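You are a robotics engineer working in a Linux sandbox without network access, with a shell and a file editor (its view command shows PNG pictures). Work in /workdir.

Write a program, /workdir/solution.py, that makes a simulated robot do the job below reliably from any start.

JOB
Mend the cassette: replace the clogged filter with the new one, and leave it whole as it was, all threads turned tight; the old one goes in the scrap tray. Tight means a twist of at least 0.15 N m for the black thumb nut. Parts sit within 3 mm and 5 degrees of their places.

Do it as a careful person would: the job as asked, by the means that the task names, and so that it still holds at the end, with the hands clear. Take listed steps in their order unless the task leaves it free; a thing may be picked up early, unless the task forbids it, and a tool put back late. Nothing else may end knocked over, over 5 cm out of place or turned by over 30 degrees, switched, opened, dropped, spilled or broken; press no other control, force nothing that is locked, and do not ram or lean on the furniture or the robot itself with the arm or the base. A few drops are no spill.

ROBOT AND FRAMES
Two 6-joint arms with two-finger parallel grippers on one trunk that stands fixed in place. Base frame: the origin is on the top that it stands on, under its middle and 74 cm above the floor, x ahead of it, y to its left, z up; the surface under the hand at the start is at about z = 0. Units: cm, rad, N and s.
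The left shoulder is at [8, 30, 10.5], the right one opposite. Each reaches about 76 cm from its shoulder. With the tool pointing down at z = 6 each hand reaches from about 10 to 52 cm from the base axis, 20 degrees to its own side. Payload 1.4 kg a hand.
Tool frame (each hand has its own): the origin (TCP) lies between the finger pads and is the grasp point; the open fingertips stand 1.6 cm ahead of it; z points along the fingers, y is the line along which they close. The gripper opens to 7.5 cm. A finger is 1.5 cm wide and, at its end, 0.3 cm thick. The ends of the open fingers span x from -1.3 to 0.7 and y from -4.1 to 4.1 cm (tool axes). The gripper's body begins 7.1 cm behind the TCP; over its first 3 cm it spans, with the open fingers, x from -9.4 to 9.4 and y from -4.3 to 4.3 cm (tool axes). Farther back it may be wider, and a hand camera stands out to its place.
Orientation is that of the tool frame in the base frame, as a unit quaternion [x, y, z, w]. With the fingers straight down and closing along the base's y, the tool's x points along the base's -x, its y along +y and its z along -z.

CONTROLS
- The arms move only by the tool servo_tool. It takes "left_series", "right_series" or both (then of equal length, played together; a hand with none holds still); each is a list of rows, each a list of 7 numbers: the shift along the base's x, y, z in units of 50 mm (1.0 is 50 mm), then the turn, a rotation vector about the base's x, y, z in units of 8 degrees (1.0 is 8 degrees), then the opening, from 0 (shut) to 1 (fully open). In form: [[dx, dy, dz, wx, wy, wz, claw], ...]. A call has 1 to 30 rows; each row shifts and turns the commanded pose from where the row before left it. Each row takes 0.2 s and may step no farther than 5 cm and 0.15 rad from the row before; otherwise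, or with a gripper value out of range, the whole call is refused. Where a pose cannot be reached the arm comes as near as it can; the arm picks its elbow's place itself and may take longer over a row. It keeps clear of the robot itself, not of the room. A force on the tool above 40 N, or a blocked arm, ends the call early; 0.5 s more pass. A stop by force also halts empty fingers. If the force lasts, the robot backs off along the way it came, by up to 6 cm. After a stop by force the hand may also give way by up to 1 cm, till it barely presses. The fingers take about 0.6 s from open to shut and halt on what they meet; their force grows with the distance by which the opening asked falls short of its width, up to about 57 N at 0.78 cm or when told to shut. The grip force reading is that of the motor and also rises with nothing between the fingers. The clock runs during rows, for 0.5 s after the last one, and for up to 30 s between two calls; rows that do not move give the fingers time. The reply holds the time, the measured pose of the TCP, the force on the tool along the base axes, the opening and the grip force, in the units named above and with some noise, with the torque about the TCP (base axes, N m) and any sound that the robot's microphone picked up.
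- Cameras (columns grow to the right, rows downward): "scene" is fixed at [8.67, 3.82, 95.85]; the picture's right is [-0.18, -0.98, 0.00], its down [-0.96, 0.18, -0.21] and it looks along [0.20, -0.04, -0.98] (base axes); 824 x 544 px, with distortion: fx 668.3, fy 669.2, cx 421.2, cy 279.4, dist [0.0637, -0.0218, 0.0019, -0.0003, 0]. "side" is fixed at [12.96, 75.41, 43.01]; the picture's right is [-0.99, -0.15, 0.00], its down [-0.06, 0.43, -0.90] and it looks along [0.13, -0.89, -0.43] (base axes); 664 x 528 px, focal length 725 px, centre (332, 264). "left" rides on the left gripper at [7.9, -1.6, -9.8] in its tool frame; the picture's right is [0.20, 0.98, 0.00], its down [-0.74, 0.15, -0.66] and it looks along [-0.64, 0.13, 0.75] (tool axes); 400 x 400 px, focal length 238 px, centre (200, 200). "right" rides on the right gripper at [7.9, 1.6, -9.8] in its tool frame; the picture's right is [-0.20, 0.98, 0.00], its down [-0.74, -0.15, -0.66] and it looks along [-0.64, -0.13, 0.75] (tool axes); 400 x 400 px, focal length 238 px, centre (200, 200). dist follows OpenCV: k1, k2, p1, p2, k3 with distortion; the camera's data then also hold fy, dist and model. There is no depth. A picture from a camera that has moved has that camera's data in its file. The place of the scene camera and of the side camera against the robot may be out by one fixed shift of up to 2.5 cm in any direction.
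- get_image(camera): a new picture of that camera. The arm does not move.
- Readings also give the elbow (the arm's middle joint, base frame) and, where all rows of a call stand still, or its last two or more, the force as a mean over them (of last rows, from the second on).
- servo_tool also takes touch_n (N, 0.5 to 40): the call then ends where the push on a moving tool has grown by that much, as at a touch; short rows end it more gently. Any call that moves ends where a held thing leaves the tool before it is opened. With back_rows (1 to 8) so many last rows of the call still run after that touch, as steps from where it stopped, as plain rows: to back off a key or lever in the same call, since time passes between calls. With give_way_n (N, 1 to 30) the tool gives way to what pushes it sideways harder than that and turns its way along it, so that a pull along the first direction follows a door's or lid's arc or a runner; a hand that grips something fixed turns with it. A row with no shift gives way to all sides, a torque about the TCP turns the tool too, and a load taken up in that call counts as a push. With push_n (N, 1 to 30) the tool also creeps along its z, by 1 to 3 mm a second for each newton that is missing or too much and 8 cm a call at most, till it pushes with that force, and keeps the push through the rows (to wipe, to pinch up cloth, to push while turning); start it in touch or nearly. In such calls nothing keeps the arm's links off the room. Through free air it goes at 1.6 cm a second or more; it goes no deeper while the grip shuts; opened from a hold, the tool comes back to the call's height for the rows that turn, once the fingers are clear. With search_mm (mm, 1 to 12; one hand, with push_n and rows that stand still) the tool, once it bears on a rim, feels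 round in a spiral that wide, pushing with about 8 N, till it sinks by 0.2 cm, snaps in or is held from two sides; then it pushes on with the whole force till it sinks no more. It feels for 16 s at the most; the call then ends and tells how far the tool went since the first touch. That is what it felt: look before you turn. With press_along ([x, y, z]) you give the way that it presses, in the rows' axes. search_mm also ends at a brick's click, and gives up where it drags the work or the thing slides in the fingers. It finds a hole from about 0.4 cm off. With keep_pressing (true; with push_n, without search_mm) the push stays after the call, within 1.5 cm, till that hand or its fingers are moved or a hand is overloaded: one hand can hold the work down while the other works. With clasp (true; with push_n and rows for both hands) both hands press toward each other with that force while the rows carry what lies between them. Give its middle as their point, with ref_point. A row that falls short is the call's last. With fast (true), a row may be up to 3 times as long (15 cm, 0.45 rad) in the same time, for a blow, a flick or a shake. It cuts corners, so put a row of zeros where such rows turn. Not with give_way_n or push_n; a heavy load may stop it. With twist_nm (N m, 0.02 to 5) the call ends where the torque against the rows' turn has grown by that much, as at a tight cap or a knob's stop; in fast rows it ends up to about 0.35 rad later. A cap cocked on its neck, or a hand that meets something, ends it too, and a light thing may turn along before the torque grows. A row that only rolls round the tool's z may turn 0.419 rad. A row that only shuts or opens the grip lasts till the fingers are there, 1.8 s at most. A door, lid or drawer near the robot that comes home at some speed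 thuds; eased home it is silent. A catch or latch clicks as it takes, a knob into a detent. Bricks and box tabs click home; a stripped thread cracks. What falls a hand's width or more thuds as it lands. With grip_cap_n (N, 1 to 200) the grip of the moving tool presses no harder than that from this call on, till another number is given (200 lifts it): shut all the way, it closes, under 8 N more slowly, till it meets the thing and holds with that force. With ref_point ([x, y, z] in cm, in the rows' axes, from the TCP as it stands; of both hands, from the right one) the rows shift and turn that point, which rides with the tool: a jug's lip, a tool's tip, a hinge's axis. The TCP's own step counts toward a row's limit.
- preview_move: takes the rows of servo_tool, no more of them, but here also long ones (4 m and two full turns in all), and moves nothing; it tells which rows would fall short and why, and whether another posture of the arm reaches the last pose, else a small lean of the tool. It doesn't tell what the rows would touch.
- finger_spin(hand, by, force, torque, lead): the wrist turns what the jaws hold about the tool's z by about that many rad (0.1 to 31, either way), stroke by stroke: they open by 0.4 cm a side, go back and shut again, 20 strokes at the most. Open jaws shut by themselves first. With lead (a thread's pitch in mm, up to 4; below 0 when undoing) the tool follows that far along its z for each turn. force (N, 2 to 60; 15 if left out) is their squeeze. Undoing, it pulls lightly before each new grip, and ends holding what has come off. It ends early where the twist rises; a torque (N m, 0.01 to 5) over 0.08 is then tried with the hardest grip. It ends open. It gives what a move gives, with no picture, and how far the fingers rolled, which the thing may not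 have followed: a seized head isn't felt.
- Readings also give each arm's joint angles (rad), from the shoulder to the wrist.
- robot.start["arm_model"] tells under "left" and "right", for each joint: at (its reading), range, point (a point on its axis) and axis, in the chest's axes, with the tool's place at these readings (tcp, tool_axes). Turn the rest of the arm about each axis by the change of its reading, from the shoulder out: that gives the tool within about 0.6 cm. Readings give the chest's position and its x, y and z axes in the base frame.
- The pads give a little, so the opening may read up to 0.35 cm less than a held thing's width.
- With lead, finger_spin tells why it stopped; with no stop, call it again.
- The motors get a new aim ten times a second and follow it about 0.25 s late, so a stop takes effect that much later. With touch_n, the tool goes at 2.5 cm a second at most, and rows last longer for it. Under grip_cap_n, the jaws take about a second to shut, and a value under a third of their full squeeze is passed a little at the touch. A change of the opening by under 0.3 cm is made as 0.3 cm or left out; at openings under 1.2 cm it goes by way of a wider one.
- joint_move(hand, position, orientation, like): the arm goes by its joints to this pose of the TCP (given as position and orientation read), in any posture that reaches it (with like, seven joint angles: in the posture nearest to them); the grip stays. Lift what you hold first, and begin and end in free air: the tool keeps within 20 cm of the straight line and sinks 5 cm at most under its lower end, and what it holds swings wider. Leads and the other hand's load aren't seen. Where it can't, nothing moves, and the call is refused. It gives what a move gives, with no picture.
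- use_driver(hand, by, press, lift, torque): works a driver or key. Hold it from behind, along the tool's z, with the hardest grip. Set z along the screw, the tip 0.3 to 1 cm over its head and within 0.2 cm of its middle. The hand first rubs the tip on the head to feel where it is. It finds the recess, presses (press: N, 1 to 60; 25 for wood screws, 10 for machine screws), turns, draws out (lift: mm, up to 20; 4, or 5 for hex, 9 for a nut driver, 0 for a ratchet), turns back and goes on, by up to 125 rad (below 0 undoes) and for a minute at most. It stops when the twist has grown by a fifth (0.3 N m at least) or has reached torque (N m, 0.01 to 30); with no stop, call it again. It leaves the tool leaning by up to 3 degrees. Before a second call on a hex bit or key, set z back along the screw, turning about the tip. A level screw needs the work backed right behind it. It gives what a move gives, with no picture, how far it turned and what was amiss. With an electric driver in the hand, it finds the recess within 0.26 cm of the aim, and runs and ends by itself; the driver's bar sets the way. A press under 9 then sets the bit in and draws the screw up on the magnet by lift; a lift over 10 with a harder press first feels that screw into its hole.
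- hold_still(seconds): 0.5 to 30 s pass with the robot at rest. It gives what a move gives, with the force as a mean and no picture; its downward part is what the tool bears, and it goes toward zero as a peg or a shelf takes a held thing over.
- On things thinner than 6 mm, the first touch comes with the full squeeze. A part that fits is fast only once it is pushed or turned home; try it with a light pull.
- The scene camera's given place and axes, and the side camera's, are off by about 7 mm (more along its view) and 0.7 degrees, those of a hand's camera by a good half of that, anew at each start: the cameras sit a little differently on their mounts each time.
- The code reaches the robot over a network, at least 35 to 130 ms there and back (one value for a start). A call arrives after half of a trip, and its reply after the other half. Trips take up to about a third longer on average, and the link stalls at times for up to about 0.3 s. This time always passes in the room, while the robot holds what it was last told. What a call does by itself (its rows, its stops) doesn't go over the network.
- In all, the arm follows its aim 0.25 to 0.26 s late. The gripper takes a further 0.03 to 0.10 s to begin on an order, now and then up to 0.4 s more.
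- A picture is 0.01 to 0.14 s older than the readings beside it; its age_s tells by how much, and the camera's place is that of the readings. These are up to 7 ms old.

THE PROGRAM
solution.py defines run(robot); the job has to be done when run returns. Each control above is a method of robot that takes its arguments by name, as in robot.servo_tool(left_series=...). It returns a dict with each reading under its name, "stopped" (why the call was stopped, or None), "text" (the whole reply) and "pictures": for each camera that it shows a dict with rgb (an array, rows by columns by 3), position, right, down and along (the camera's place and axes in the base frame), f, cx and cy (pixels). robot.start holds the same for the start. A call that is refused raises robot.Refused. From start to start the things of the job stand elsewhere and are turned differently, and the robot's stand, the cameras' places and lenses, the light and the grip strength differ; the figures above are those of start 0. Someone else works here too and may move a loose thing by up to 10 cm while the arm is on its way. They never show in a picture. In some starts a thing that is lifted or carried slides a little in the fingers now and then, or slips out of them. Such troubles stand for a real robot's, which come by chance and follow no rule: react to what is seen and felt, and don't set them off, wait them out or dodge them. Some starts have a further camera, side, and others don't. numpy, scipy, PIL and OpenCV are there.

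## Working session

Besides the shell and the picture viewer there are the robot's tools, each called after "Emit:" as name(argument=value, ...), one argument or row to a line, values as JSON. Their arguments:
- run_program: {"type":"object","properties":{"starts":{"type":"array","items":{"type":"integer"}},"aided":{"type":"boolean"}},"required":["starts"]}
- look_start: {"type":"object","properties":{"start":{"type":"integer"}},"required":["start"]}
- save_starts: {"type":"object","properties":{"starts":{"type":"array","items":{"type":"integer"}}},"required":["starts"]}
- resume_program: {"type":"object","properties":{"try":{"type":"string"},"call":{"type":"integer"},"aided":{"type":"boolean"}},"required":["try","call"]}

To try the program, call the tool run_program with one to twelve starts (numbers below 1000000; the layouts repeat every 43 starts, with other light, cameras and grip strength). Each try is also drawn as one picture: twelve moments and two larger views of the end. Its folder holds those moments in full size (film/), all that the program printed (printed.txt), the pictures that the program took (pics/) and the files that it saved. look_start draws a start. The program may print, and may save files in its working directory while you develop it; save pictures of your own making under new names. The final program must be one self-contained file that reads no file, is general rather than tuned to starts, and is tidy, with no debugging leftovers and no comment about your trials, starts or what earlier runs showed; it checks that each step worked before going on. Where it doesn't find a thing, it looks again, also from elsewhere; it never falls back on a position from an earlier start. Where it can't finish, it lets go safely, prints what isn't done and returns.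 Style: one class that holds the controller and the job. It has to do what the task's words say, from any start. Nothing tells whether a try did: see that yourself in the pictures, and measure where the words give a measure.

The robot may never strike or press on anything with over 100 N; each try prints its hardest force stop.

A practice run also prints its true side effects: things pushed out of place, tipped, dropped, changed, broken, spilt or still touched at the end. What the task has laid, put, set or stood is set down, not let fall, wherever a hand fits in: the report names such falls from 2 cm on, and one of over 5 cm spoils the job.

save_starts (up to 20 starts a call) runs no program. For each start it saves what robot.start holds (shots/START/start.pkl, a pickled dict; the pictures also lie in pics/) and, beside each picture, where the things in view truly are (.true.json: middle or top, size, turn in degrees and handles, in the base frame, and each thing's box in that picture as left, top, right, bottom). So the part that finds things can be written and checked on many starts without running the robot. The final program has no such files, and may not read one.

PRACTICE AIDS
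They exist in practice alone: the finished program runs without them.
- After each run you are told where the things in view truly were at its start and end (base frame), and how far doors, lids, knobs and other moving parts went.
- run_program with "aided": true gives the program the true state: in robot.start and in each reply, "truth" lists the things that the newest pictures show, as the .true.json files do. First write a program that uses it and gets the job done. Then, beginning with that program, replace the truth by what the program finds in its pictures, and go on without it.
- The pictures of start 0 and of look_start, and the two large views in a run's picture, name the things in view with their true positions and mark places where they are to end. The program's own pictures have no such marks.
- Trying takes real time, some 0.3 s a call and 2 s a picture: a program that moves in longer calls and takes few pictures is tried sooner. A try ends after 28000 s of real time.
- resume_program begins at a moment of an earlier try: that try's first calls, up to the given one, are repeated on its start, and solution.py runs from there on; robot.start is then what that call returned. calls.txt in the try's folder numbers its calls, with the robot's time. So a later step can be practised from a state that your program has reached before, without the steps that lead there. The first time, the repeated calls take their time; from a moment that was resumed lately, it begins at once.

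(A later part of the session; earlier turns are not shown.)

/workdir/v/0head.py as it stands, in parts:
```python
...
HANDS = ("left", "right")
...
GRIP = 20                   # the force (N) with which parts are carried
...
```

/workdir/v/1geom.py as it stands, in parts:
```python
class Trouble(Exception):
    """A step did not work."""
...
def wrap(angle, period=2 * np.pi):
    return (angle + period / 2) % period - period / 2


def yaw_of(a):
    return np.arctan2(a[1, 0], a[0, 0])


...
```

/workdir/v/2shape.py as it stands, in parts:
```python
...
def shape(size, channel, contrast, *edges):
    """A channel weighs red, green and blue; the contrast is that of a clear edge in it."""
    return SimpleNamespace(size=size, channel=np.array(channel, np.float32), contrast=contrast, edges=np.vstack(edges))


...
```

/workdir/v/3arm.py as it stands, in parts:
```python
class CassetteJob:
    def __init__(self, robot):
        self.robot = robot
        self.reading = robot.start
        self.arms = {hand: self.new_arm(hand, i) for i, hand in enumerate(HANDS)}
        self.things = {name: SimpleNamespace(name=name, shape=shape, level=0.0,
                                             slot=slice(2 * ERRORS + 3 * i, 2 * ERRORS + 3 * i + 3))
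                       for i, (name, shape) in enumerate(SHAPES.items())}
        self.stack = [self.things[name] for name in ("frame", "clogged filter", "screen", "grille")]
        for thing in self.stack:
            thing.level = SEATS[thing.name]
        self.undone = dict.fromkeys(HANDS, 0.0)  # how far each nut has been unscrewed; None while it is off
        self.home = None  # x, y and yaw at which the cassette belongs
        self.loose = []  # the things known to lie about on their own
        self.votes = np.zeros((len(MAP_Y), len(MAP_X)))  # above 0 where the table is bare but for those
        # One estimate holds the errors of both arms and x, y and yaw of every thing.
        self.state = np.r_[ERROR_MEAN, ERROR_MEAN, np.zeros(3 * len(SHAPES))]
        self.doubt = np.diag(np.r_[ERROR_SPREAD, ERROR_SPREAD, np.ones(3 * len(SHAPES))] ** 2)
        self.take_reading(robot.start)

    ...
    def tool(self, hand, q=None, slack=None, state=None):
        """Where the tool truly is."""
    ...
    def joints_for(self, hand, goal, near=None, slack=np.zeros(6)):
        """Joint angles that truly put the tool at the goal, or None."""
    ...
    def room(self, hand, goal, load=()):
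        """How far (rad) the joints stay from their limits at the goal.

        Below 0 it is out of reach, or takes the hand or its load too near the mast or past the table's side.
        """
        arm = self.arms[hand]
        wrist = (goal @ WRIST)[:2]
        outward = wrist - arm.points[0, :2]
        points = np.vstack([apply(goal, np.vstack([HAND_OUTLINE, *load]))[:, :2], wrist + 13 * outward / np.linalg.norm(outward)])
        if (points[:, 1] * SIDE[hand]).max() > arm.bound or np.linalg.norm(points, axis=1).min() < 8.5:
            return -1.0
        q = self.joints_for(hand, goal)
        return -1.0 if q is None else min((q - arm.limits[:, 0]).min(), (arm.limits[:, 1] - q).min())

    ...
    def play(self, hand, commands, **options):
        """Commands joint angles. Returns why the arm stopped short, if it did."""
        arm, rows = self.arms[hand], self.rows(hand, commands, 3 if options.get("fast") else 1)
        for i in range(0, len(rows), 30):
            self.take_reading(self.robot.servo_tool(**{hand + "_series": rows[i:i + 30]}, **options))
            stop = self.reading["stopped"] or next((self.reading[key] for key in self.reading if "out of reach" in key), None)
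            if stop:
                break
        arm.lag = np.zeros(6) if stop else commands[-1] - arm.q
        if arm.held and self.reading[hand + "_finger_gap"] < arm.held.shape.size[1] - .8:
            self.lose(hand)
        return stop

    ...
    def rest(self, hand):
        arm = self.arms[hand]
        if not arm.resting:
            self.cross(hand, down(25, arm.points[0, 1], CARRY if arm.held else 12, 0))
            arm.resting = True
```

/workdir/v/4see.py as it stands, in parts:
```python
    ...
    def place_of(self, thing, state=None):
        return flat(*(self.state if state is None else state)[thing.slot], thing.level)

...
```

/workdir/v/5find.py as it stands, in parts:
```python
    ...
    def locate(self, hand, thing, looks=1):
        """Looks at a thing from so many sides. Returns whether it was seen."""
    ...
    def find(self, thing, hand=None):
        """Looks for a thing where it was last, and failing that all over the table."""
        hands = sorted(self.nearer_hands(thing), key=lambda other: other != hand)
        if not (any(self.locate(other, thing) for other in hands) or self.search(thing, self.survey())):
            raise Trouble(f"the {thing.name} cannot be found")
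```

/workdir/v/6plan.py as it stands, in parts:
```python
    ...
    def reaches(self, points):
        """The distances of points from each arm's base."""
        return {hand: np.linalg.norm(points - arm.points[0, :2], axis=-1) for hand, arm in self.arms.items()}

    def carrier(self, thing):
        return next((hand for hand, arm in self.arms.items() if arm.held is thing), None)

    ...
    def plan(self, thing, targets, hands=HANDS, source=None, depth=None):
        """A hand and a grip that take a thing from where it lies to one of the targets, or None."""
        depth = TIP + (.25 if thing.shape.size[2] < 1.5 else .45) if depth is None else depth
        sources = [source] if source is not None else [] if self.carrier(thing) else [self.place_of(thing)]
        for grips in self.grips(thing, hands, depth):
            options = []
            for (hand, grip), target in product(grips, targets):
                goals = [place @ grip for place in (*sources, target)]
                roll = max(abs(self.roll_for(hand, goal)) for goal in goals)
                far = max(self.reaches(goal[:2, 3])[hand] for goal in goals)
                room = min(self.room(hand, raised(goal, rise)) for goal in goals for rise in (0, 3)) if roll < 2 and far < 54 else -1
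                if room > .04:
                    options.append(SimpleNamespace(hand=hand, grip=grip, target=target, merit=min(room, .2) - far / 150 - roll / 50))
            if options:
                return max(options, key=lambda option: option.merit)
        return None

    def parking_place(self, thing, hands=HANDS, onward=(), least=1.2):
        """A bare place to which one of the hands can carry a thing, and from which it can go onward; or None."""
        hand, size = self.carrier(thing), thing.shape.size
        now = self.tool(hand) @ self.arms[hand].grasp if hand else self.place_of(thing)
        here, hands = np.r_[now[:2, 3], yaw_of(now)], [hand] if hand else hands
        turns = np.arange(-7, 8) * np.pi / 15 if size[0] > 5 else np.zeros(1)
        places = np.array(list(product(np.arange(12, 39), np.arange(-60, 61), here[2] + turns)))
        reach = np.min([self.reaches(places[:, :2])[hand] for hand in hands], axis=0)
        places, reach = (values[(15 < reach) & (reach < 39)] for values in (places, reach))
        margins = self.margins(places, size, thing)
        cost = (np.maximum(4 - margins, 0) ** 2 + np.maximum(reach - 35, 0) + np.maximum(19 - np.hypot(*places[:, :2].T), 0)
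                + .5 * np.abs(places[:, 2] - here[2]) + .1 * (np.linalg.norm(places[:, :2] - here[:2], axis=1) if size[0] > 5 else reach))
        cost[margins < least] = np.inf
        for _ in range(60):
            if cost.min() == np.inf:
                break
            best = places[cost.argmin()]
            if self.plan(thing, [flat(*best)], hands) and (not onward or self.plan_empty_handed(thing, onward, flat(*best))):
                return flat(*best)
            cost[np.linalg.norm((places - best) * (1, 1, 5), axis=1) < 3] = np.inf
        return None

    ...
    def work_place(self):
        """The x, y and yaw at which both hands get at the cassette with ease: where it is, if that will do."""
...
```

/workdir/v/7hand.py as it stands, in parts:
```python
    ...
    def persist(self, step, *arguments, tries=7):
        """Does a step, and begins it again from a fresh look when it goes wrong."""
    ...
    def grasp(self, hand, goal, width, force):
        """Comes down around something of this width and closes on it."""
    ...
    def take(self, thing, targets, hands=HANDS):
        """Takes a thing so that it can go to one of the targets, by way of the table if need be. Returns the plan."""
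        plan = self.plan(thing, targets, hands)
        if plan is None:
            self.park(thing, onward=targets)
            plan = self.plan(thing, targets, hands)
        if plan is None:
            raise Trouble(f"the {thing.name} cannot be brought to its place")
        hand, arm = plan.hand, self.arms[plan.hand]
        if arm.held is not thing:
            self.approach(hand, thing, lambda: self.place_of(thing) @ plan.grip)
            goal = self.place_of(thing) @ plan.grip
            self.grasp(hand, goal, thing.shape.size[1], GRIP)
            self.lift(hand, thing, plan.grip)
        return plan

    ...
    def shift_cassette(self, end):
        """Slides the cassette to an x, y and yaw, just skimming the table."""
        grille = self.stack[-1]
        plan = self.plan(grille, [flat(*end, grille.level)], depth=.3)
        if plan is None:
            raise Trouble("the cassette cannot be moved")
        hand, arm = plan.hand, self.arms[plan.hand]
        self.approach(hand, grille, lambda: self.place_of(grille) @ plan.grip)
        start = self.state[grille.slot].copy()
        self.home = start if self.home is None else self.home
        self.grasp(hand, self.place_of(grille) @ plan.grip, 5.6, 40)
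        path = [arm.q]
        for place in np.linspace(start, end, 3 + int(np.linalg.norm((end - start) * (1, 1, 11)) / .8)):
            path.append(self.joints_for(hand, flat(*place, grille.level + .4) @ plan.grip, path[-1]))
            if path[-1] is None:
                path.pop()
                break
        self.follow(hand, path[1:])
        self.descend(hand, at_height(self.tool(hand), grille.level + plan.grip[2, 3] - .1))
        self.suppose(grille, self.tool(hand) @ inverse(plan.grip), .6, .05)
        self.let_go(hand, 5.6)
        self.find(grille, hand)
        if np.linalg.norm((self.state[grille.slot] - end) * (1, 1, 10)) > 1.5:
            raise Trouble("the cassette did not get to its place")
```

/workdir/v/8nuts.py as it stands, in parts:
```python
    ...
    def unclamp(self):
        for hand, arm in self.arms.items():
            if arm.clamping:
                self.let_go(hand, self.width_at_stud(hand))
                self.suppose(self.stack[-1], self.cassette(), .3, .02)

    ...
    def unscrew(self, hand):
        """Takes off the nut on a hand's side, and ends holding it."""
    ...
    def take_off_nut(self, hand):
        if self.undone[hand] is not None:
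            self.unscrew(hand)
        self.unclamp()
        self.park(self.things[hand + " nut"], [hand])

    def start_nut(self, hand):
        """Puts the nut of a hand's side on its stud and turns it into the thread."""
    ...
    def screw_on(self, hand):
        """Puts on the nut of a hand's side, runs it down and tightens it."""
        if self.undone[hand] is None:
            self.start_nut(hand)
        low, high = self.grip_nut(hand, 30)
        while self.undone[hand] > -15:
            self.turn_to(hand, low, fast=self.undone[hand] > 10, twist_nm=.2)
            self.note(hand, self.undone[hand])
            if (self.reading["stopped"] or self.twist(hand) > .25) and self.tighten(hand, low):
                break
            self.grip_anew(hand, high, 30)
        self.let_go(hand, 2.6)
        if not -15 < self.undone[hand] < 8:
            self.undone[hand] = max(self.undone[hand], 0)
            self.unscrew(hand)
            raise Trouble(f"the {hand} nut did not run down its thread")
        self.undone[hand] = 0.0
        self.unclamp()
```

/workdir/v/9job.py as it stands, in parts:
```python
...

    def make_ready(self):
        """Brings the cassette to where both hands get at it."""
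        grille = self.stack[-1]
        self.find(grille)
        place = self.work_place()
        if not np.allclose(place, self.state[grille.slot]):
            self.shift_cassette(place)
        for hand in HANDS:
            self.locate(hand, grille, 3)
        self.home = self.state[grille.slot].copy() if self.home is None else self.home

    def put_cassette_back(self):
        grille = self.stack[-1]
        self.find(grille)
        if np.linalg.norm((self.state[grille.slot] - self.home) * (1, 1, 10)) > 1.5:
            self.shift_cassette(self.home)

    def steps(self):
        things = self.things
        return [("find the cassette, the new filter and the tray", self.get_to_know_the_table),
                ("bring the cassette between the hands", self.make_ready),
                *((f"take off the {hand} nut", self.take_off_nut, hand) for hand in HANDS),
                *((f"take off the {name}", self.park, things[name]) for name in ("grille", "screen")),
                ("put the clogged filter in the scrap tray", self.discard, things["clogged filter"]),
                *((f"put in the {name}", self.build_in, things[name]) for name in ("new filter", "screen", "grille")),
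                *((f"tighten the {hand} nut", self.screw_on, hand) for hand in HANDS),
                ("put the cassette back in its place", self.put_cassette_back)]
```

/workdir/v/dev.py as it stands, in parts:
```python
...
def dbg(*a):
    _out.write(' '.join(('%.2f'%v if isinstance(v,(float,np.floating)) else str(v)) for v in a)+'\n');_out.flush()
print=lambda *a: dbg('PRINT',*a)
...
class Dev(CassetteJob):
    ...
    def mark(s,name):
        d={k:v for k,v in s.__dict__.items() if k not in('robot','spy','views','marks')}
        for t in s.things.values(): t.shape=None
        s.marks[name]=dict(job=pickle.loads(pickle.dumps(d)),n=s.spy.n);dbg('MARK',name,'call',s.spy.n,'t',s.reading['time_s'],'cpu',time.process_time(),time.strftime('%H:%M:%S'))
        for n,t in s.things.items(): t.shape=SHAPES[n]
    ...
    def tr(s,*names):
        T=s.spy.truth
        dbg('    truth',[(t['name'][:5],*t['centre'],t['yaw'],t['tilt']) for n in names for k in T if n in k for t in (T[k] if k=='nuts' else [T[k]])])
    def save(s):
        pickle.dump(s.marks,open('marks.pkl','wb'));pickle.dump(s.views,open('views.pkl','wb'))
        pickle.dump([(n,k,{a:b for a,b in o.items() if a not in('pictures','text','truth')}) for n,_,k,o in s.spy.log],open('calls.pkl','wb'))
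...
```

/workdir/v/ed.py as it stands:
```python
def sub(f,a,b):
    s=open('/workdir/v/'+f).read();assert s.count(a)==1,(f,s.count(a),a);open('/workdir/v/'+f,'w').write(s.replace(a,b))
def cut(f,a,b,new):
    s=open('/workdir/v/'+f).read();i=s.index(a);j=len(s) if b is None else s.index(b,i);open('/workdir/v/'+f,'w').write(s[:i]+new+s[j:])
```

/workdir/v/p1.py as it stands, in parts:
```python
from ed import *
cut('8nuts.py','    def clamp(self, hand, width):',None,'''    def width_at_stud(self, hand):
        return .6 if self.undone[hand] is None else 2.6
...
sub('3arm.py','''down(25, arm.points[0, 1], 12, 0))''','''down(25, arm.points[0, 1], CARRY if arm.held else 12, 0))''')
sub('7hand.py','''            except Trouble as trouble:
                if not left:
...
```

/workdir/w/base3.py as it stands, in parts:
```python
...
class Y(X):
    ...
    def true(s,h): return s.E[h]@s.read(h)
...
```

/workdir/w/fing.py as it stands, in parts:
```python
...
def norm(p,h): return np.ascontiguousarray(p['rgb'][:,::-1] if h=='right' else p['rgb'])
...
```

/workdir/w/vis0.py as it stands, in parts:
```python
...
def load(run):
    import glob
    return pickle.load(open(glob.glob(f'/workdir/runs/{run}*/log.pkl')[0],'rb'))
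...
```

```bash
cd /workdir/v; cat > p2.py <<'EOF'
from ed import *
sub('3arm.py','''        Below 0 it is out of reach, or takes the hand or its load too near the mast or past the table's side.
''','''        Below 0 it is out of reach, or takes the hand or its load too near the robot or past the table's side.
''')
sub('3arm.py','''        q = self.joints_for(hand, goal)
        return -1.0 if q is None''','''        if (np.linalg.norm(points - arm.points[0, :2], axis=1).min() < 8.6 - .6 * goal[2, 3]
                or self.reaches(goal[:2, 3])[hand] < 15 - .25 * goal[2, 3]):
            return -1.0
        q = self.joints_for(hand, goal)
        return -1.0 if q is None''')
sub('3arm.py','''        if stop:
            raise Trouble(f"the {hand} hand was stopped: {stop}")
''','''        if stop or np.linalg.norm((self.tool(hand) - goal)[:3, 3]) > 2.5:
            raise Trouble(f"the {hand} hand did not arrive ({stop or 'it lags behind'})")
''')
sub('3arm.py','''name=name, shape=shape, level=0.0,
''','''name=name, shape=shape, level=0.0, tried=[],
''')
sub('6plan.py','''                    options.append(SimpleNamespace(hand=hand, grip=grip, target=target, merit=min(room, .2) - far / 150 - roll / 50))
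''','''                    merit = min(room, .2) - far / 150 - roll / 50
                    options.append(SimpleNamespace(hand=hand, grip=grip, target=target, merit=merit))
''')
sub('6plan.py','''                if room > .04:
''','''                if room > .04 and (self.carrier(thing) or thing.tried.count((hand, grip.round(2).tolist())) < 2):
''')
sub('6plan.py','(15 < reach) & (reach < 39)','(17 < reach) & (reach < 39)')
sub('6plan.py','''np.maximum(reach - 35, 0) + np.maximum(19''','''np.maximum(np.abs(reach - 28) - 7, 0) + np.maximum(19''')
sub('6plan.py','''if size[0] > 5 else reach))''','''if size[0] > 5 else np.abs(reach - 24)))''')
sub('7hand.py','''            goal = self.place_of(thing) @ plan.grip
            self.grasp(hand, goal, thing.shape.size[1], GRIP)
''','''            thing.tried.append((hand, plan.grip.round(2).tolist()))
            self.grasp(hand, self.place_of(thing) @ plan.grip, thing.shape.size[1], GRIP)
            thing.tried = []
''')
sub('8nuts.py','''        if self.undone[hand] is not None:
            self.unscrew(hand)
        self.unclamp()
''','''        if self.undone[hand] is not None:
            self.make_ready()
            self.unscrew(hand)
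        self.unclamp()
''')
sub('8nuts.py','''        if self.undone[hand] is None:
            self.start_nut(hand)
''','''        self.make_ready()
        if self.undone[hand] is None:
            self.start_nut(hand)
''')
cut('9job.py','    def make_ready(self):','    def put_cassette_back','''    def make_ready(self):
        """Brings the cassette to where both hands get at it, unless it is there already."""
        grille = self.stack[-1]
        if self.bench is not None and distance(self.state[grille.slot], self.bench) < 3:
            return
        self.find(grille)
        place = self.work_place()
        if not np.allclose(place, self.state[grille.slot]):
            self.shift_cassette(place)
        for hand in HANDS:
            self.locate(hand, grille, 3)
        self.bench = self.state[grille.slot].copy()
        self.home = self.bench if self.home is None else self.home

''')
sub('9job.py','np.linalg.norm((self.state[grille.slot] - self.home) * (1, 1, 10)) > 1.5','distance(self.state[grille.slot], self.home) > 1.5')
sub('7hand.py','np.linalg.norm((self.state[grille.slot] - end) * (1, 1, 10)) > 1.5','distance(self.state[grille.slot], end) > 1.5')
sub('7hand.py','int(np.linalg.norm((end - start) * (1, 1, 11)) / .8)','int(distance(end, start) / .7)')
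sub('7hand.py','''        self.home = start if self.home is None else self.home
''','''        end = np.r_[end[:2], start[2] + wrap(end[2] - start[2])]
        self.home = start if self.home is None else self.home
''')
sub('9job.py','''                ("bring the cassette between the hands", self.make_ready),
''','''                ("bring the cassette between the hands", self.make_ready),
''')
sub('3arm.py','''        self.home = None  # x, y and yaw at which the cassette belongs
''','''        self.home = self.bench = None  # x, y and yaw at which the cassette belongs, and at which it is worked on
''')
sub('1geom.py','''def yaw_of(a):''','''def distance(a, b):
    """How far the ends of a long part move from one x, y and yaw to another."""
    return np.linalg.norm([*(a[:2] - b[:2]), 10 * wrap(a[2] - b[2])])


def yaw_of(a):''')
EOF
python3 p2.py
cat > x11.py <<'EOF'
RESUME=None
def exp(x):
    for name,step,*a in x.steps():
        x.persist(step,*a);x.tr('frame','screen','grille','nut','filter');x.mark(name);x.save()
    for h in HANDS: x.rest(h)
    dbg('ALL DONE')
EOF
./mk.sh x11.py; python3 - <<'EOF'
import sys;sys.path.append('/workdir/v')
import json,glob
for s in range(43):
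    T=json.load(open(glob.glob(f'/workdir/shots/{s}/pics/*scene.true.json')[0]))
    T=T if isinstance(T,list) else T.get('things',T)
    g={t['name']:t for t in T if 'centre' in t}
    print(s,*[(n[:4],round(g[n]['centre'][0]),round(g[n]['centre'][1]),round(g[n]['yaw'])) for n in('cassette frame','new filter','scrap tray') if n in g],end=' | ' if s%2==0 else '\n')
EOF
```

```text
0 ('cass', 27, 0, -112) ('new ', 32, 24, -151) ('scra', 34, -22, -94) | 1 ('cass', 36, 5, -161) ('new ', 29, 19, -21) ('scra', 33, -24, -28)
2 ('cass', 23, -5, -82) ('new ', 41, 18, -45) ('scra', 27, -28, -109) | 3 ('cass', 27, -4, -156) ('new ', 27, 20, -53) ('scra', 25, -25, -56)
4 ('cass', 35, 2, -126) ('new ', 15, 7, -150) ('scra', 25, -28, -87) | 5 ('cass', 19, -1, -51) ('new ', 20, 20, -151) ('scra', 38, 5, -8)
6 ('cass', 39, 3, -76) ('new ', 20, 21, -12) ('scra', 28, -26, -97) | 7 ('cass', 42, -1, -117) ('new ', 20, -1, 172) ('scra', 36, -30, -129)
8 ('cass', 40, 4, -109) ('new ', 21, -6, -13) ('scra', 33, -25, -81) | 9 ('cass', 24, -1, -132) ('new ', 29, 19, -24) ('scra', 24, -27, -72)
10 ('cass', 33, 0, -62) ('new ', 18, 7, -98) ('scra', 30, -19, -89) | 11 ('cass', 24, -1, -77) ('new ', 31, 19, 2) ('scra', 28, -28, -91)
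12 ('cass', 16, 2, -51) ('new ', 20, 22, 171) ('scra', 25, -20, -63) | 13 ('cass', 36, 4, -81) ('new ', 15, 11, 111) ('scra', 36, -21, -106)
14 ('cass', 29, 1, -147) ('new ', 34, 21, 13) ('scra', 32, -18, -73) | 15 ('cass', 30, -12, -21) ('new ', 22, 21, 14) ('scra', 28, -33, -83)
16 ('cass', 16, 5, -99) ('new ', 33, 2, -90) ('scra', 23, -20, -83) | 17 ('cass', 19, -6, -97) ('new ', 31, 16, 43) ('scra', 37, -13, 89)
18 ('cass', 28, -1, -69) ('new ', 16, 24, -85) ('scra', 28, -21, -94) | 19 ('cass', 42, -12, -68) ('new ', 18, 11, -55)
20 ('cass', 19, -6, -103) ('new ', 31, 16, 171) ('scra', 29, -32, -120) | 21 ('cass', 24, 15, -45) ('new ', 28, 32, -17) ('scra', 29, -10, -89)
22 ('cass', 32, -6, -17) ('new ', 38, 12, -54) ('scra', 26, -26, -56) | 23 ('cass', 28, -28, -85) ('new ', 13, -11, 146)
24 ('cass', 36, 11, -88) ('new ', 20, 8, -158) ('scra', 32, -14, 90) | 25 ('cass', 30, -6, -15) ('new ', 20, 20, 123) ('scra', 40, -27, -73)
26 ('cass', 40, 4, -62) ('new ', 27, 16, 91) | 27 ('cass', 40, -5, -126) ('new ', 20, 19, 114) ('scra', 31, -28, -111)
28 ('cass', 19, -1, -35) ('new ', 25, 23, 16) ('scra', 25, -21, -100) | 29 ('cass', 37, 7, -153) ('new ', 41, 25, 164) ('scra', 30, -24, -97)
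30 ('cass', 28, -6, -139) ('new ', 25, 11, -24) ('scra', 36, -26, -69) | 31 ('cass', 27, 5, -40) ('new ', 24, 26, -35) ('scra', 28, -19, 55)
32 ('cass', 24, -5, -126) ('new ', 34, 18, 178) ('scra', 35, -24, -86) | 33 ('cass', 29, -2, -97) ('new ', 27, 23, 14) ('scra', 30, -25, -112)
34 ('cass', 38, 6, -101) ('new ', 20, 9, 73) ('scra', 26, -20, -59) | 35 ('cass', 29, 0, -145) ('new ', 14, 13, 2) ('scra', 26, -28, -107)
36 ('cass', 37, -6, -149) ('new ', 37, 23, 130) ('scra', 27, -27, -89) | 37 ('cass', 28, -5, -108) ('new ', 25, 19, 6) ('scra', 37, -28, -77)
38 ('cass', 18, 2, -77) ('new ', 37, 4, 143) ('scra', 38, -14, 72) | 39 ('cass', 33, -9, -77) ('new ', 17, 13, -22) ('scra', 41, -36, -64)
40 ('cass', 33, -4, -63) ('new ', 24, 17, 161) ('scra', 32, -28, -88) | 41 ('cass', 39, -5, -127) ('new ', 17, 5, -132) ('scra', 29, -26, -100)
42 ('cass', 22, -8, -38) ('new ', 29, 17, -89) ('scra', 28, -25, -91) | 
```

Emit:
run_program(
  starts=[1,2,3,5,7,12,16,19,23,26,29,39],
  aided=true,
)

```text
start 1: the program ran to its end; ended at 1444 s after 748 calls; force stops 0; side effects: none; picture: runs/029_start1/film.png
truly, at the start (base frame, cm): cassette frame middle [36.0, 4.9, 2.8], turned -161.0 degrees; carbon pad middle [36.0, 4.9, 0.7], turned -161.0 degrees; new filter middle [29.4, 18.8, 0.8], turned -21.0 degrees; dust screen middle [36.0, 4.9, 3.1], turned -161.0 degrees; grille middle [36.0, 4.9, 3.9], turned -161.0 degrees; black thumb nut middle [45.4, 8.1, 5.0], turned -161.0 degrees; black thumb nut middle [26.5, 1.6, 5.0], turned -161.0 degrees; clogged filter middle [36.0, 4.9, 1.9], turned -161.0 degrees; scrap tray top [32.8, -24.4, 0.4], turned -28.0 degrees; battery lid middle [38.7, 34.2, 1.7], turned -90.0 degrees; black battery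 middle [31.9, 32.0, 1.5], turned -90.0 degrees; scrap tray middle [32.8, -24.4, 1.4], turned -28.0 degrees; black battery middle [31.9, 36.4, 1.5], turned -90.0 degrees; parts board middle [32.9, 39.2, 0.8], turned -90.0 degrees; circuit board middle [35.9, 44.3, 2.1], turned -92.0 degrees; infrared window middle [25.3, 34.2, 1.4], turned -87.0 degrees
truly, at the end (base frame, cm): cassette frame middle [35.8, 4.7, 2.8], turned -162.0 degrees; carbon pad middle [35.8, 4.8, 0.7], turned -162.0 degrees; new filter middle [35.8, 4.8, 1.9], turned -162.0 degrees; dust screen middle [35.8, 4.8, 3.1], turned -162.0 degrees; grille middle [35.8, 4.8, 3.9], turned -162.0 degrees; black thumb nut middle [45.3, 7.9, 5.0], turned 117.0 degrees; black thumb nut middle [26.3, 1.6, 5.0], turned 87.0 degrees; clogged filter middle [33.3, -22.2, 1.2], turned -117.0 degrees; scrap tray top [32.9, -24.3, 0.4], turned -28.0 degrees; infrared window middle [25.3, 34.2, 1.4], turned -87.0 degrees; black battery middle [31.9, 32.0, 1.5], turned -90.0 degrees; black battery middle [31.9, 36.4, 1.5], turned -90.0 degrees; scrap tray middle [32.9, -24.3, 1.4], turned -28.0 degrees; parts board middle [32.9, 39.2, 0.8], turned -90.0 degrees; battery lid middle [38.7, 34.2, 1.7], turned -90.0 degrees; key mat middle [26.1, 44.4, 1.2], turned -90.0 degrees

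start 2: the program ran to its end; ended at 666 s after 360 calls; force stops 0; side effects: fc old is still touched; picture: runs/029_start2/film.png
truly, at the start (base frame, cm): cassette frame middle [22.7, -4.9, 2.8], turned -82.0 degrees; carbon pad middle [22.7, -4.9, 0.7], turned -82.0 degrees; new filter middle [40.8, 18.0, 0.8], turned -45.0 degrees; dust screen middle [22.7, -4.9, 3.1], turned -82.0 degrees; grille middle [22.7, -4.9, 3.9], turned -82.0 degrees; black thumb nut middle [21.3, 5.0, 5.0], turned -82.0 degrees; black thumb nut middle [24.1, -14.8, 5.0], turned -82.0 degrees; clogged filter middle [22.7, -4.9, 1.9], turned -82.0 degrees; scrap tray top [26.6, -28.1, 0.4], turned -109.0 degrees; battery lid middle [38.7, 39.2, 1.7], turned -90.0 degrees; black battery middle [31.9, 37.0, 1.5], turned -90.0 degrees; black battery middle [31.9, 41.4, 1.5], turned -90.0 degrees; scrap tray middle [26.6, -28.1, 1.4], turned -109.0 degrees; parts board middle [32.9, 44.2, 0.8], turned -90.0 degrees; infrared window middle [25.3, 39.2, 1.4], turned -87.0 degrees; circuit board middle [35.9, 49.3, 2.1], turned -92.0 degrees
truly, at the end (base frame, cm): cassette frame middle [21.3, -4.9, 2.8], turned -88.0 degrees; carbon pad middle [21.3, -4.9, 0.7], turned -88.0 degrees; new filter middle [40.8, 18.0, 0.8], turned -45.0 degrees; dust screen middle [14.3, 13.1, 0.4], turned -112.0 degrees; grille middle [31.4, 7.1, 0.4], turned -63.0 degrees; black thumb nut middle [29.1, 29.1, 0.7], turned -148.0 degrees; black thumb nut middle [34.7, -18.7, 0.7], turned -129.0 degrees; clogged filter middle [24.5, -29.8, 7.3], turned -180.0 degrees; scrap tray top [26.6, -28.1, 0.4], turned -109.0 degrees; scrap tray middle [26.6, -28.1, 1.4], turned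 -109.0 degrees; black battery middle [31.9, 37.0, 1.5], turned -90.0 degrees; battery lid middle [38.7, 39.2, 1.7], turned -90.0 degrees; black battery middle [31.9, 41.4, 1.5], turned -90.0 degrees; infrared window middle [25.3, 39.2, 1.4], turned -87.0 degrees; parts board middle [32.9, 44.2, 0.8], turned -90.0 degrees; circuit board middle [35.9, 49.3, 2.1], turned -92.0 degrees

start 3: the program ran to its end; ended at 1264 s after 668 calls; force stops 0; side effects: none; picture: runs/029_start3/film.png
truly, at the start (base frame, cm): cassette frame middle [26.8, -4.4, 2.8], turned -156.0 degrees; carbon pad middle [26.8, -4.4, 0.7], turned -156.0 degrees; new filter middle [27.4, 19.7, 0.8], turned -53.0 degrees; dust screen middle [26.8, -4.4, 3.1], turned -156.0 degrees; grille middle [26.8, -4.4, 3.9], turned -156.0 degrees; black thumb nut middle [35.9, -0.3, 5.0], turned -156.0 degrees; black thumb nut middle [17.7, -8.6, 5.0], turned -156.0 degrees; clogged filter middle [26.8, -4.4, 1.9], turned -156.0 degrees; scrap tray top [25.2, -25.1, 0.4], turned -56.0 degrees; battery lid middle [38.7, 39.2, 1.7], turned -90.0 degrees; black battery middle [31.9, 37.0, 1.5], turned -90.0 degrees; black battery middle [31.9, 41.4, 1.5], turned -90.0 degrees; scrap tray middle [25.2, -25.1, 1.4], turned -56.0 degrees; parts board middle [32.9, 44.2, 0.8], turned -90.0 degrees; infrared window middle [25.3, 39.2, 1.4], turned -87.0 degrees; circuit board middle [35.9, 49.3, 2.1], turned -92.0 degrees
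truly, at the end (base frame, cm): cassette frame middle [26.8, -4.3, 2.8], turned -155.0 degrees; carbon pad middle [26.8, -4.3, 0.7], turned -155.0 degrees; new filter middle [26.8, -4.3, 1.9], turned -155.0 degrees; dust screen middle [26.7, -4.4, 3.1], turned -155.0 degrees; grille middle [26.8, -4.3, 3.9], turned -155.0 degrees; black thumb nut middle [35.8, -0.1, 5.0], turned 125.0 degrees; black thumb nut middle [17.7, -8.5, 5.0], turned 166.0 degrees; clogged filter middle [25.1, -25.1, 1.2], turned -146.0 degrees; scrap tray top [25.2, -25.1, 0.4], turned -56.0 degrees; scrap tray middle [25.2, -25.1, 1.4], turned -56.0 degrees; infrared window middle [25.3, 39.2, 1.4], turned -87.0 degrees; black battery middle [31.9, 37.0, 1.5], turned -90.0 degrees; black battery middle [31.9, 41.4, 1.5], turned -90.0 degrees; battery lid middle [38.7, 39.2, 1.7], turned -90.0 degrees; parts board middle [32.9, 44.2, 0.8], turned -90.0 degrees; key mat middle [26.1, 49.4, 1.2], turned -90.0 degrees

start 5: the program ran to its end; ended at 1403 s after 809 calls; force stops 0; side effects: fc nut0 is still touched; picture: runs/029_start5/film.png
truly, at the start (base frame, cm): cassette frame middle [18.9, -1.2, 2.8], turned -51.0 degrees; new filter middle [20.4, 20.5, 0.8], turned -151.0 degrees; dust screen middle [18.9, -1.2, 3.1], turned -51.0 degrees; grille middle [18.9, -1.2, 3.9], turned -51.0 degrees; black thumb nut middle [12.6, 6.6, 5.0], turned -51.0 degrees; black thumb nut middle [25.2, -9.0, 5.0], turned -51.0 degrees; scrap tray top [38.5, 5.1, 0.4], turned -8.0 degrees; battery lid middle [38.7, 39.2, 1.7], turned -90.0 degrees; black battery middle [31.9, 37.0, 1.5], turned -90.0 degrees; black battery middle [31.9, 41.4, 1.5], turned -90.0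 degrees; parts board middle [32.9, 44.2, 0.8], turned -90.0 degrees; infrared window middle [25.3, 39.2, 1.4], turned -87.0 degrees; circuit board middle [35.9, 49.3, 2.1], turned -92.0 degrees; key mat middle [26.1, 49.4, 1.2], turned -90.0 degrees; scrap tray middle [38.5, 5.1, 1.4], turned -8.0 degrees; filter cassette leaflet middle [63.0, 3.8, 13.3], turned -99.0 degrees
truly, at the end (base frame, cm): cassette frame middle [21.0, 0.6, 2.8], turned -72.0 degrees; carbon pad middle [21.0, 0.6, 0.7], turned -72.0 degrees; new filter middle [21.0, 0.6, 1.9], turned 108.0 degrees; dust screen middle [21.0, 0.6, 3.1], turned -72.0 degrees; grille middle [21.1, 0.6, 3.9], turned -72.0 degrees; black thumb nut middle [18.2, 9.9, 6.7], turned 9.0 degrees; black thumb nut middle [29.4, -30.2, 0.7], turned -149.0 degrees; clogged filter middle [38.1, 4.7, 1.2], turned -98.0 degrees; scrap tray top [38.5, 5.1, 0.4], turned -8.0 degrees; scrap tray middle [38.5, 5.1, 1.4], turned -8.0 degrees; infrared window middle [25.3, 39.2, 1.4], turned -87.0 degrees; black battery middle [31.9, 37.0, 1.5], turned -90.0 degrees; black battery middle [31.9, 41.4, 1.5], turned -90.0 degrees; battery lid middle [38.7, 39.2, 1.7], turned -90.0 degrees; parts board middle [32.9, 44.2, 0.8], turned -90.0 degrees; key mat middle [26.1, 49.4, 1.2], turned -90.0 degrees

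start 7: the program ran to its end; ended at 578 s after 338 calls; force stops 0; side effects: fc tray is still touched; picture: runs/029_start7/film.png
truly, at the start (base frame, cm): cassette frame middle [41.6, -1.2, 2.8], turned -117.0 degrees; carbon pad middle [41.6, -1.2, 0.7], turned -117.0 degrees; new filter middle [20.1, -1.0, 0.8], turned 172.0 degrees; dust screen middle [41.6, -1.2, 3.1], turned -117.0 degrees; grille middle [41.6, -1.2, 3.9], turned -117.0 degrees; black thumb nut middle [46.1, 7.7, 5.0], turned -117.0 degrees; black thumb nut middle [37.1, -10.2, 5.0], turned -117.0 degrees; clogged filter middle [41.6, -1.2, 1.9], turned -117.0 degrees; scrap tray top [36.2, -29.6, 0.4], turned -129.0 degrees; battery lid middle [38.7, 29.2, 1.7], turned -90.0 degrees; scrap tray middle [36.2, -29.6, 1.4], turned -129.0 degrees; black battery middle [31.9, 31.4, 1.5], turned -90.0 degrees; black battery middle [31.9, 27.0, 1.5], turned -90.0 degrees; parts board middle [32.9, 34.2, 0.8], turned -90.0 degrees; circuit board middle [35.9, 39.3, 2.1], turned -92.0 degrees; infrared window middle [25.3, 29.2, 1.4], turned -87.0 degrees
truly, at the end (base frame, cm): cassette frame middle [34.8, 4.3, 2.8], turned -89.0 degrees; carbon pad middle [34.9, 4.3, 0.7], turned -89.0 degrees; new filter middle [20.1, -1.0, 0.8], turned 172.0 degrees; dust screen middle [34.8, 4.3, 3.1], turned -89.0 degrees; grille middle [34.8, 4.3, 3.9], turned -89.0 degrees; black thumb nut middle [23.5, 12.9, 0.7], turned -138.0 degrees; black thumb nut middle [35.0, -5.7, 5.0], turned -87.0 degrees; clogged filter middle [34.9, 4.3, 1.9], turned -89.0 degrees; scrap tray top [36.2, -29.6, 0.4], turned -129.0 degrees; black battery middle [31.9, 27.0, 1.5], turned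 -90.0 degrees; battery lid middle [38.7, 29.2, 1.7], turned -90.0 degrees; black battery middle [31.9, 31.4, 1.5], turned -90.0 degrees; infrared window middle [25.3, 29.2, 1.4], turned -87.0 degrees; parts board middle [32.9, 34.2, 0.8], turned -90.0 degrees; scrap tray middle [36.2, -29.6, 1.4], turned -129.0 degrees; circuit board middle [35.9, 39.3, 2.1], turned -92.0 degrees

start 12: the program ran to its end; ended at 1043 s after 578 calls; force stops 0; side effects: none; picture: runs/029_start12/film.png
truly, at the start (base frame, cm): cassette frame middle [16.0, 1.9, 2.8], turned -51.0 degrees; carbon pad middle [16.0, 1.9, 0.7], turned -51.0 degrees; new filter middle [20.3, 21.5, 0.8], turned 171.0 degrees; dust screen middle [16.0, 1.9, 3.1], turned -51.0 degrees; grille middle [16.0, 1.9, 3.9], turned -51.0 degrees; black thumb nut middle [9.7, 9.7, 5.0], turned -51.0 degrees; black thumb nut middle [22.2, -5.9, 5.0], turned -51.0 degrees; scrap tray top [24.7, -20.2, 0.4], turned -63.0 degrees; battery lid middle [33.7, 44.2, 1.7], turned -90.0 degrees; black battery middle [26.9, 42.0, 1.5], turned -90.0 degrees; scrap tray middle [24.7, -20.2, 1.4], turned -63.0 degrees; black battery middle [26.9, 46.4, 1.5], turned -90.0 degrees; parts board middle [27.9, 49.2, 0.8], turned -90.0 degrees; filter cassette leaflet middle [56.3, 9.2, 13.3], turned -102.0 degrees; infrared window middle [20.3, 44.2, 1.4], turned -87.0 degrees; circuit board middle [30.9, 54.3, 2.1], turned -92.0 degrees
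truly, at the end (base frame, cm): cassette frame middle [20.0, 1.4, 2.8], turned -80.0 degrees; carbon pad middle [20.0, 1.4, 0.7], turned -80.0 degrees; new filter middle [20.0, 1.4, 1.9], turned 100.0 degrees; dust screen middle [20.0, 1.4, 3.1], turned -80.0 degrees; grille middle [20.0, 1.4, 3.9], turned -80.0 degrees; black thumb nut middle [18.2, 11.2, 5.0], turned 151.0 degrees; black thumb nut middle [30.3, -30.9, 0.7], turned -123.0 degrees; clogged filter middle [24.9, -20.1, 1.2], turned -154.0 degrees; scrap tray top [24.7, -20.2, 0.4], turned -63.0 degrees; scrap tray middle [24.7, -20.2, 1.4], turned -63.0 degrees; black battery middle [26.9, 42.0, 1.5], turned -90.0 degrees; infrared window middle [20.3, 44.2, 1.4], turned -87.0 degrees; black battery middle [26.9, 46.4, 1.5], turned -90.0 degrees; battery lid middle [33.7, 44.2, 1.7], turned -90.0 degrees; filter cassette leaflet middle [56.3, 9.2, 13.3], turned -102.0 degrees; parts board middle [27.9, 49.2, 0.8], turned -90.0 degrees

start 16: the program ran to its end; ended at 367 s after 227 calls; force stops 0; side effects: fc nut1 is still touched; picture: runs/029_start16/film.png
truly, at the start (base frame, cm): cassette frame middle [15.5, 4.8, 2.8], turned -99.0 degrees; new filter middle [33.4, 2.0, 0.8], turned -90.0 degrees; dust screen middle [15.5, 4.8, 3.1], turned -99.0 degrees; grille middle [15.5, 4.8, 3.9], turned -99.0 degrees; black thumb nut middle [17.1, 14.7, 5.0], turned -99.0 degrees; black thumb nut middle [13.9, -5.0, 5.0], turned -99.0 degrees; scrap tray top [23.4, -20.0, 0.4], turned -83.0 degrees; battery lid middle [33.7, 39.2, 1.7], turned -90.0 degrees; black battery middle [26.9, 41.4, 1.5], turned -90.0 degrees; scrap tray middle [23.4, -20.0, 1.4], turned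 -83.0 degrees; parts board middle [27.9, 44.2, 0.8], turned -90.0 degrees; circuit board middle [30.9, 49.3, 2.1], turned -92.0 degrees; infrared window middle [20.3, 39.2, 1.4], turned -87.0 degrees; filter cassette leaflet middle [56.6, -0.7, 13.3], turned -105.0 degrees; remote control leaflet middle [53.3, 61.0, 13.3], turned -90.0 degrees
truly, at the end (base frame, cm): cassette frame middle [20.0, 4.0, 2.8], turned -89.0 degrees; new filter middle [33.4, 2.0, 0.8], turned -90.0 degrees; dust screen middle [20.0, 4.0, 3.1], turned -89.0 degrees; grille middle [20.0, 4.0, 3.9], turned -89.0 degrees; black thumb nut middle [19.7, 14.0, 5.0], turned -89.0 degrees; black thumb nut middle [20.2, -6.0, 5.0], turned -89.0 degrees; scrap tray top [23.4, -20.0, 0.4], turned -83.0 degrees; scrap tray middle [23.4, -20.0, 1.4], turned -83.0 degrees; black battery middle [26.9, 37.0, 1.5], turned -90.0 degrees; infrared window middle [20.3, 39.2, 1.4], turned -87.0 degrees; black battery middle [26.9, 41.4, 1.5], turned -90.0 degrees; battery lid middle [33.7, 39.2, 1.7], turned -90.0 degrees; parts board middle [27.9, 44.2, 0.8], turned -90.0 degrees; circuit board middle [30.9, 49.3, 2.1], turned -92.0 degrees; filter cassette leaflet middle [56.6, -0.7, 13.3], turned -105.0 degrees

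start 19: the program ran to its end; ended at 245 s after 145 calls; force stops 0; side effects: none; picture: runs/029_start19/film.png
truly, at the start (base frame, cm): cassette frame middle [42.1, -11.9, 2.8], turned -68.0 degrees; carbon pad middle [42.1, -11.9, 0.7], turned -68.0 degrees; new filter middle [17.5, 11.2, 0.8], turned -55.0 degrees; dust screen middle [42.1, -11.9, 3.1], turned -68.0 degrees; grille middle [42.1, -11.9, 3.9], turned -68.0 degrees; black thumb nut middle [38.3, -2.6, 5.0], turned -68.0 degrees; black thumb nut middle [45.9, -21.1, 5.0], turned -68.0 degrees; clogged filter middle [42.1, -11.9, 1.9], turned -68.0 degrees; scrap tray top [23.6, -22.6, 0.4], turned -157.0 degrees; battery lid middle [38.7, 29.2, 1.7], turned -90.0 degrees; black battery middle [31.9, 31.4, 1.5], turned -90.0 degrees; black battery middle [31.9, 27.0, 1.5], turned -90.0 degrees; parts board middle [32.9, 34.2, 0.8], turned -90.0 degrees; circuit board middle [35.9, 39.3, 2.1], turned -92.0 degrees; infrared window middle [25.3, 29.2, 1.4], turned -87.0 degrees; key mat middle [26.1, 39.4, 1.2], turned -90.0 degrees
truly, at the end (base frame, cm): cassette frame middle [32.2, -4.3, 2.8], turned -82.0 degrees; carbon pad middle [32.2, -4.3, 0.7], turned -82.0 degrees; new filter middle [17.5, 11.2, 0.8], turned -55.0 degrees; dust screen middle [32.2, -4.3, 3.1], turned -82.0 degrees; grille middle [32.2, -4.3, 3.9], turned -82.0 degrees; black thumb nut middle [30.8, 5.6, 5.0], turned -82.0 degrees; black thumb nut middle [33.5, -14.2, 5.0], turned -82.0 degrees; clogged filter middle [32.2, -4.3, 1.9], turned -82.0 degrees; scrap tray top [23.6, -22.6, 0.4], turned -157.0 degrees; infrared window middle [25.3, 29.2, 1.4], turned -87.0 degrees; black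 battery middle [31.9, 31.4, 1.5], turned -90.0 degrees; black battery middle [31.9, 27.0, 1.5], turned -90.0 degrees; parts board middle [32.9, 34.2, 0.8], turned -90.0 degrees; key mat middle [26.1, 39.4, 1.2], turned -90.0 degrees; battery lid middle [38.7, 29.2, 1.7], turned -90.0 degrees; circuit board middle [35.9, 39.3, 2.1], turned -92.0 degrees

start 23: the program ran to its end; ended at 742 s after 422 calls; force stops 0; side effects: fc old is still touched; picture: runs/029_start23/film.png
truly, at the start (base frame, cm): cassette frame middle [27.7, -28.3, 2.8], turned -85.0 degrees; carbon pad middle [27.7, -28.3, 0.7], turned -85.0 degrees; new filter middle [13.2, -10.9, 0.8], turned 146.0 degrees; dust screen middle [27.7, -28.3, 3.1], turned -85.0 degrees; grille middle [27.7, -28.3, 3.9], turned -85.0 degrees; black thumb nut middle [26.9, -18.4, 5.0], turned -85.0 degrees; black thumb nut middle [28.6, -38.3, 5.0], turned -85.0 degrees; clogged filter middle [27.7, -28.3, 1.9], turned -85.0 degrees; scrap tray top [34.5, -57.5, 0.4], turned -118.0 degrees; circuit board middle [35.9, 19.3, 2.1], turned -92.0 degrees; remote control leaflet middle [58.3, 31.0, 13.3], turned -90.0 degrees; front shell middle [32.4, 43.3, 2.2], turned -89.0 degrees; parts board middle [32.9, 14.2, 0.8], turned -90.0 degrees; filter cassette leaflet middle [61.8, -27.6, 13.3], turned -94.0 degrees; parts board middle [32.9, 47.8, 0.8], turned -90.0 degrees; black battery middle [31.9, 7.0, 1.5], turned -90.0 degrees
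truly, at the end (base frame, cm): cassette frame middle [26.9, -9.2, 2.8], turned -89.0 degrees; carbon pad middle [26.9, -9.2, 0.7], turned -89.0 degrees; new filter middle [13.2, -10.9, 0.8], turned 146.0 degrees; dust screen middle [20.1, -38.1, 0.4], turned -88.0 degrees; grille middle [37.0, -16.2, 0.4], turned -89.0 degrees; black thumb nut middle [16.0, 8.8, 0.7], turned 128.0 degrees; black thumb nut middle [28.0, -37.0, 0.7], turned -138.0 degrees; clogged filter middle [24.2, 29.8, 7.2], turned -1.0 degrees; scrap tray top [34.5, -57.5, 0.4], turned -118.0 degrees; circuit board middle [35.9, 19.3, 2.1], turned -92.0 degrees; front shell middle [32.4, 43.3, 2.2], turned -89.0 degrees; scrap tray middle [34.5, -57.5, 1.4], turned -118.0 degrees; parts board middle [32.9, 14.2, 0.8], turned -90.0 degrees; parts board middle [32.9, 47.8, 0.8], turned -90.0 degrees; infrared window middle [25.3, 9.2, 1.4], turned -87.0 degrees; black battery middle [31.9, 7.0, 1.5], turned -90.0 degrees

start 26: the program ran to its end; ended at 600 s after 329 calls; force stops 0; side effects: none; picture: runs/029_start26/film.png
truly, at the start (base frame, cm): cassette frame middle [40.3, 3.8, 2.8], turned -62.0 degrees; carbon pad middle [40.3, 3.8, 0.7], turned -62.0 degrees; new filter middle [26.8, 15.7, 0.8], turned 91.0 degrees; dust screen middle [40.3, 3.8, 3.1], turned -62.0 degrees; grille middle [40.3, 3.8, 3.9], turned -62.0 degrees; black thumb nut middle [35.6, 12.6, 5.0], turned -62.0 degrees; black thumb nut middle [45.1, -5.0, 5.0], turned -62.0 degrees; clogged filter middle [40.3, 3.8, 1.9], turned -62.0 degrees; scrap tray top [15.3, -2.0, 0.4], turned -170.0 degrees; battery lid middle [38.7, 39.2, 1.7], turned -90.0 degrees; black battery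 middle [31.9, 37.0, 1.5], turned -90.0 degrees; black battery middle [31.9, 41.4, 1.5], turned -90.0 degrees; parts board middle [32.9, 44.2, 0.8], turned -90.0 degrees; infrared window middle [25.3, 39.2, 1.4], turned -87.0 degrees; circuit board middle [35.9, 49.3, 2.1], turned -92.0 degrees; key mat middle [26.1, 49.4, 1.2], turned -90.0 degrees
truly, at the end (base frame, cm): cassette frame middle [34.8, 5.3, 2.8], turned -111.0 degrees; carbon pad middle [34.8, 5.3, 0.7], turned -111.0 degrees; new filter middle [26.8, 15.7, 0.8], turned 91.0 degrees; dust screen middle [34.8, 5.3, 3.1], turned -111.0 degrees; grille middle [38.8, -13.5, 0.4], turned -111.0 degrees; black thumb nut middle [31.8, 29.2, 0.7], turned -160.0 degrees; black thumb nut middle [31.7, -29.6, 0.7], turned -177.0 degrees; clogged filter middle [34.8, 5.3, 1.9], turned -111.0 degrees; scrap tray top [15.3, -2.0, 0.4], turned -170.0 degrees; black battery middle [31.9, 37.0, 1.5], turned -90.0 degrees; infrared window middle [25.3, 39.2, 1.4], turned -87.0 degrees; black battery middle [31.9, 41.4, 1.5], turned -90.0 degrees; battery lid middle [38.7, 39.2, 1.7], turned -90.0 degrees; parts board middle [32.9, 44.2, 0.8], turned -90.0 degrees; scrap tray middle [15.3, -2.0, 1.4], turned -170.0 degrees; key mat middle [26.1, 49.4, 1.2], turned -90.0 degrees

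start 29: the program ran to its end; ended at 1268 s after 679 calls; force stops 0; side effects: none; picture: runs/029_start29/film.png
truly, at the start (base frame, cm): cassette frame middle [36.9, 7.0, 2.8], turned -153.0 degrees; carbon pad middle [36.9, 7.0, 0.7], turned -153.0 degrees; new filter middle [41.4, 24.7, 0.8], turned 164.0 degrees; dust screen middle [36.9, 7.0, 3.1], turned -153.0 degrees; grille middle [36.9, 7.0, 3.9], turned -153.0 degrees; black thumb nut middle [45.8, 11.5, 5.0], turned -153.0 degrees; black thumb nut middle [27.9, 2.5, 5.0], turned -153.0 degrees; clogged filter middle [36.9, 7.0, 1.9], turned -153.0 degrees; scrap tray top [30.2, -23.9, 0.4], turned -97.0 degrees; battery lid middle [38.7, 39.2, 1.7], turned -90.0 degrees; black battery middle [31.9, 37.0, 1.5], turned -90.0 degrees; scrap tray middle [30.2, -23.9, 1.4], turned -97.0 degrees; black battery middle [31.9, 41.4, 1.5], turned -90.0 degrees; parts board middle [32.9, 44.2, 0.8], turned -90.0 degrees; infrared window middle [25.3, 39.2, 1.4], turned -87.0 degrees; circuit board middle [35.9, 49.3, 2.1], turned -92.0 degrees
truly, at the end (base frame, cm): cassette frame middle [36.9, 7.1, 2.8], turned -153.0 degrees; carbon pad middle [36.9, 7.1, 0.7], turned -153.0 degrees; new filter middle [36.9, 7.1, 1.9], turned 27.0 degrees; dust screen middle [36.9, 7.1, 3.1], turned -153.0 degrees; grille middle [36.9, 7.2, 3.9], turned -153.0 degrees; black thumb nut middle [45.8, 11.7, 5.0], turned 99.0 degrees; black thumb nut middle [28.0, 2.6, 5.0], turned 88.0 degrees; clogged filter middle [30.3, -24.0, 1.2], turned 173.0 degrees; scrap tray top [30.2, -23.9, 0.4], turned -97.0 degrees; scrap tray middle [30.2, -23.9, 1.4], turned -97.0 degrees; infrared window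 middle [25.3, 39.2, 1.4], turned -87.0 degrees; black battery middle [31.9, 37.0, 1.5], turned -90.0 degrees; black battery middle [31.9, 41.4, 1.5], turned -90.0 degrees; battery lid middle [38.7, 39.2, 1.7], turned -90.0 degrees; parts board middle [32.9, 44.2, 0.8], turned -90.0 degrees; key mat middle [26.1, 49.4, 1.2], turned -90.0 degrees

start 39: the program ran to its end; ended at 272 s after 172 calls; force stops 0; side effects: none; picture: runs/029_start39/film.png
truly, at the start (base frame, cm): cassette frame middle [33.4, -8.6, 2.8], turned -77.0 degrees; carbon pad middle [33.4, -8.6, 0.7], turned -77.0 degrees; new filter middle [16.7, 13.1, 0.8], turned -22.0 degrees; dust screen middle [33.4, -8.6, 3.1], turned -77.0 degrees; grille middle [33.4, -8.6, 3.9], turned -77.0 degrees; black thumb nut middle [31.1, 1.1, 5.0], turned -77.0 degrees; black thumb nut middle [35.7, -18.3, 5.0], turned -77.0 degrees; clogged filter middle [33.4, -8.6, 1.9], turned -77.0 degrees; scrap tray top [40.6, -35.7, 0.4], turned -64.0 degrees; battery lid middle [38.7, 29.2, 1.7], turned -90.0 degrees; scrap tray middle [40.6, -35.7, 1.4], turned -64.0 degrees; black battery middle [31.9, 31.4, 1.5], turned -90.0 degrees; black battery middle [31.9, 27.0, 1.5], turned -90.0 degrees; parts board middle [32.9, 34.2, 0.8], turned -90.0 degrees; circuit board middle [35.9, 39.3, 2.1], turned -92.0 degrees; infrared window middle [25.3, 29.2, 1.4], turned -87.0 degrees
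truly, at the end (base frame, cm): cassette frame middle [33.1, -6.8, 2.8], turned -66.0 degrees; carbon pad middle [33.1, -6.8, 0.7], turned -66.0 degrees; new filter middle [16.7, 13.1, 0.8], turned -22.0 degrees; dust screen middle [33.1, -6.8, 3.1], turned -66.0 degrees; grille middle [33.1, -6.8, 3.9], turned -66.0 degrees; black thumb nut middle [29.1, 2.4, 5.0], turned -66.0 degrees; black thumb nut middle [37.2, -15.9, 5.0], turned -67.0 degrees; clogged filter middle [33.1, -6.8, 1.9], turned -66.0 degrees; scrap tray top [40.6, -35.7, 0.4], turned -64.0 degrees; scrap tray middle [40.6, -35.7, 1.4], turned -64.0 degrees; filter cassette leaflet middle [57.0, 0.4, 13.3], turned -71.0 degrees; infrared window middle [25.3, 29.2, 1.4], turned -87.0 degrees; battery lid middle [38.7, 29.2, 1.7], turned -90.0 degrees; black battery middle [31.9, 31.4, 1.5], turned -90.0 degrees; parts board middle [32.9, 34.2, 0.8], turned -90.0 degrees; key mat middle [26.1, 39.4, 1.2], turned -90.0 degrees
```

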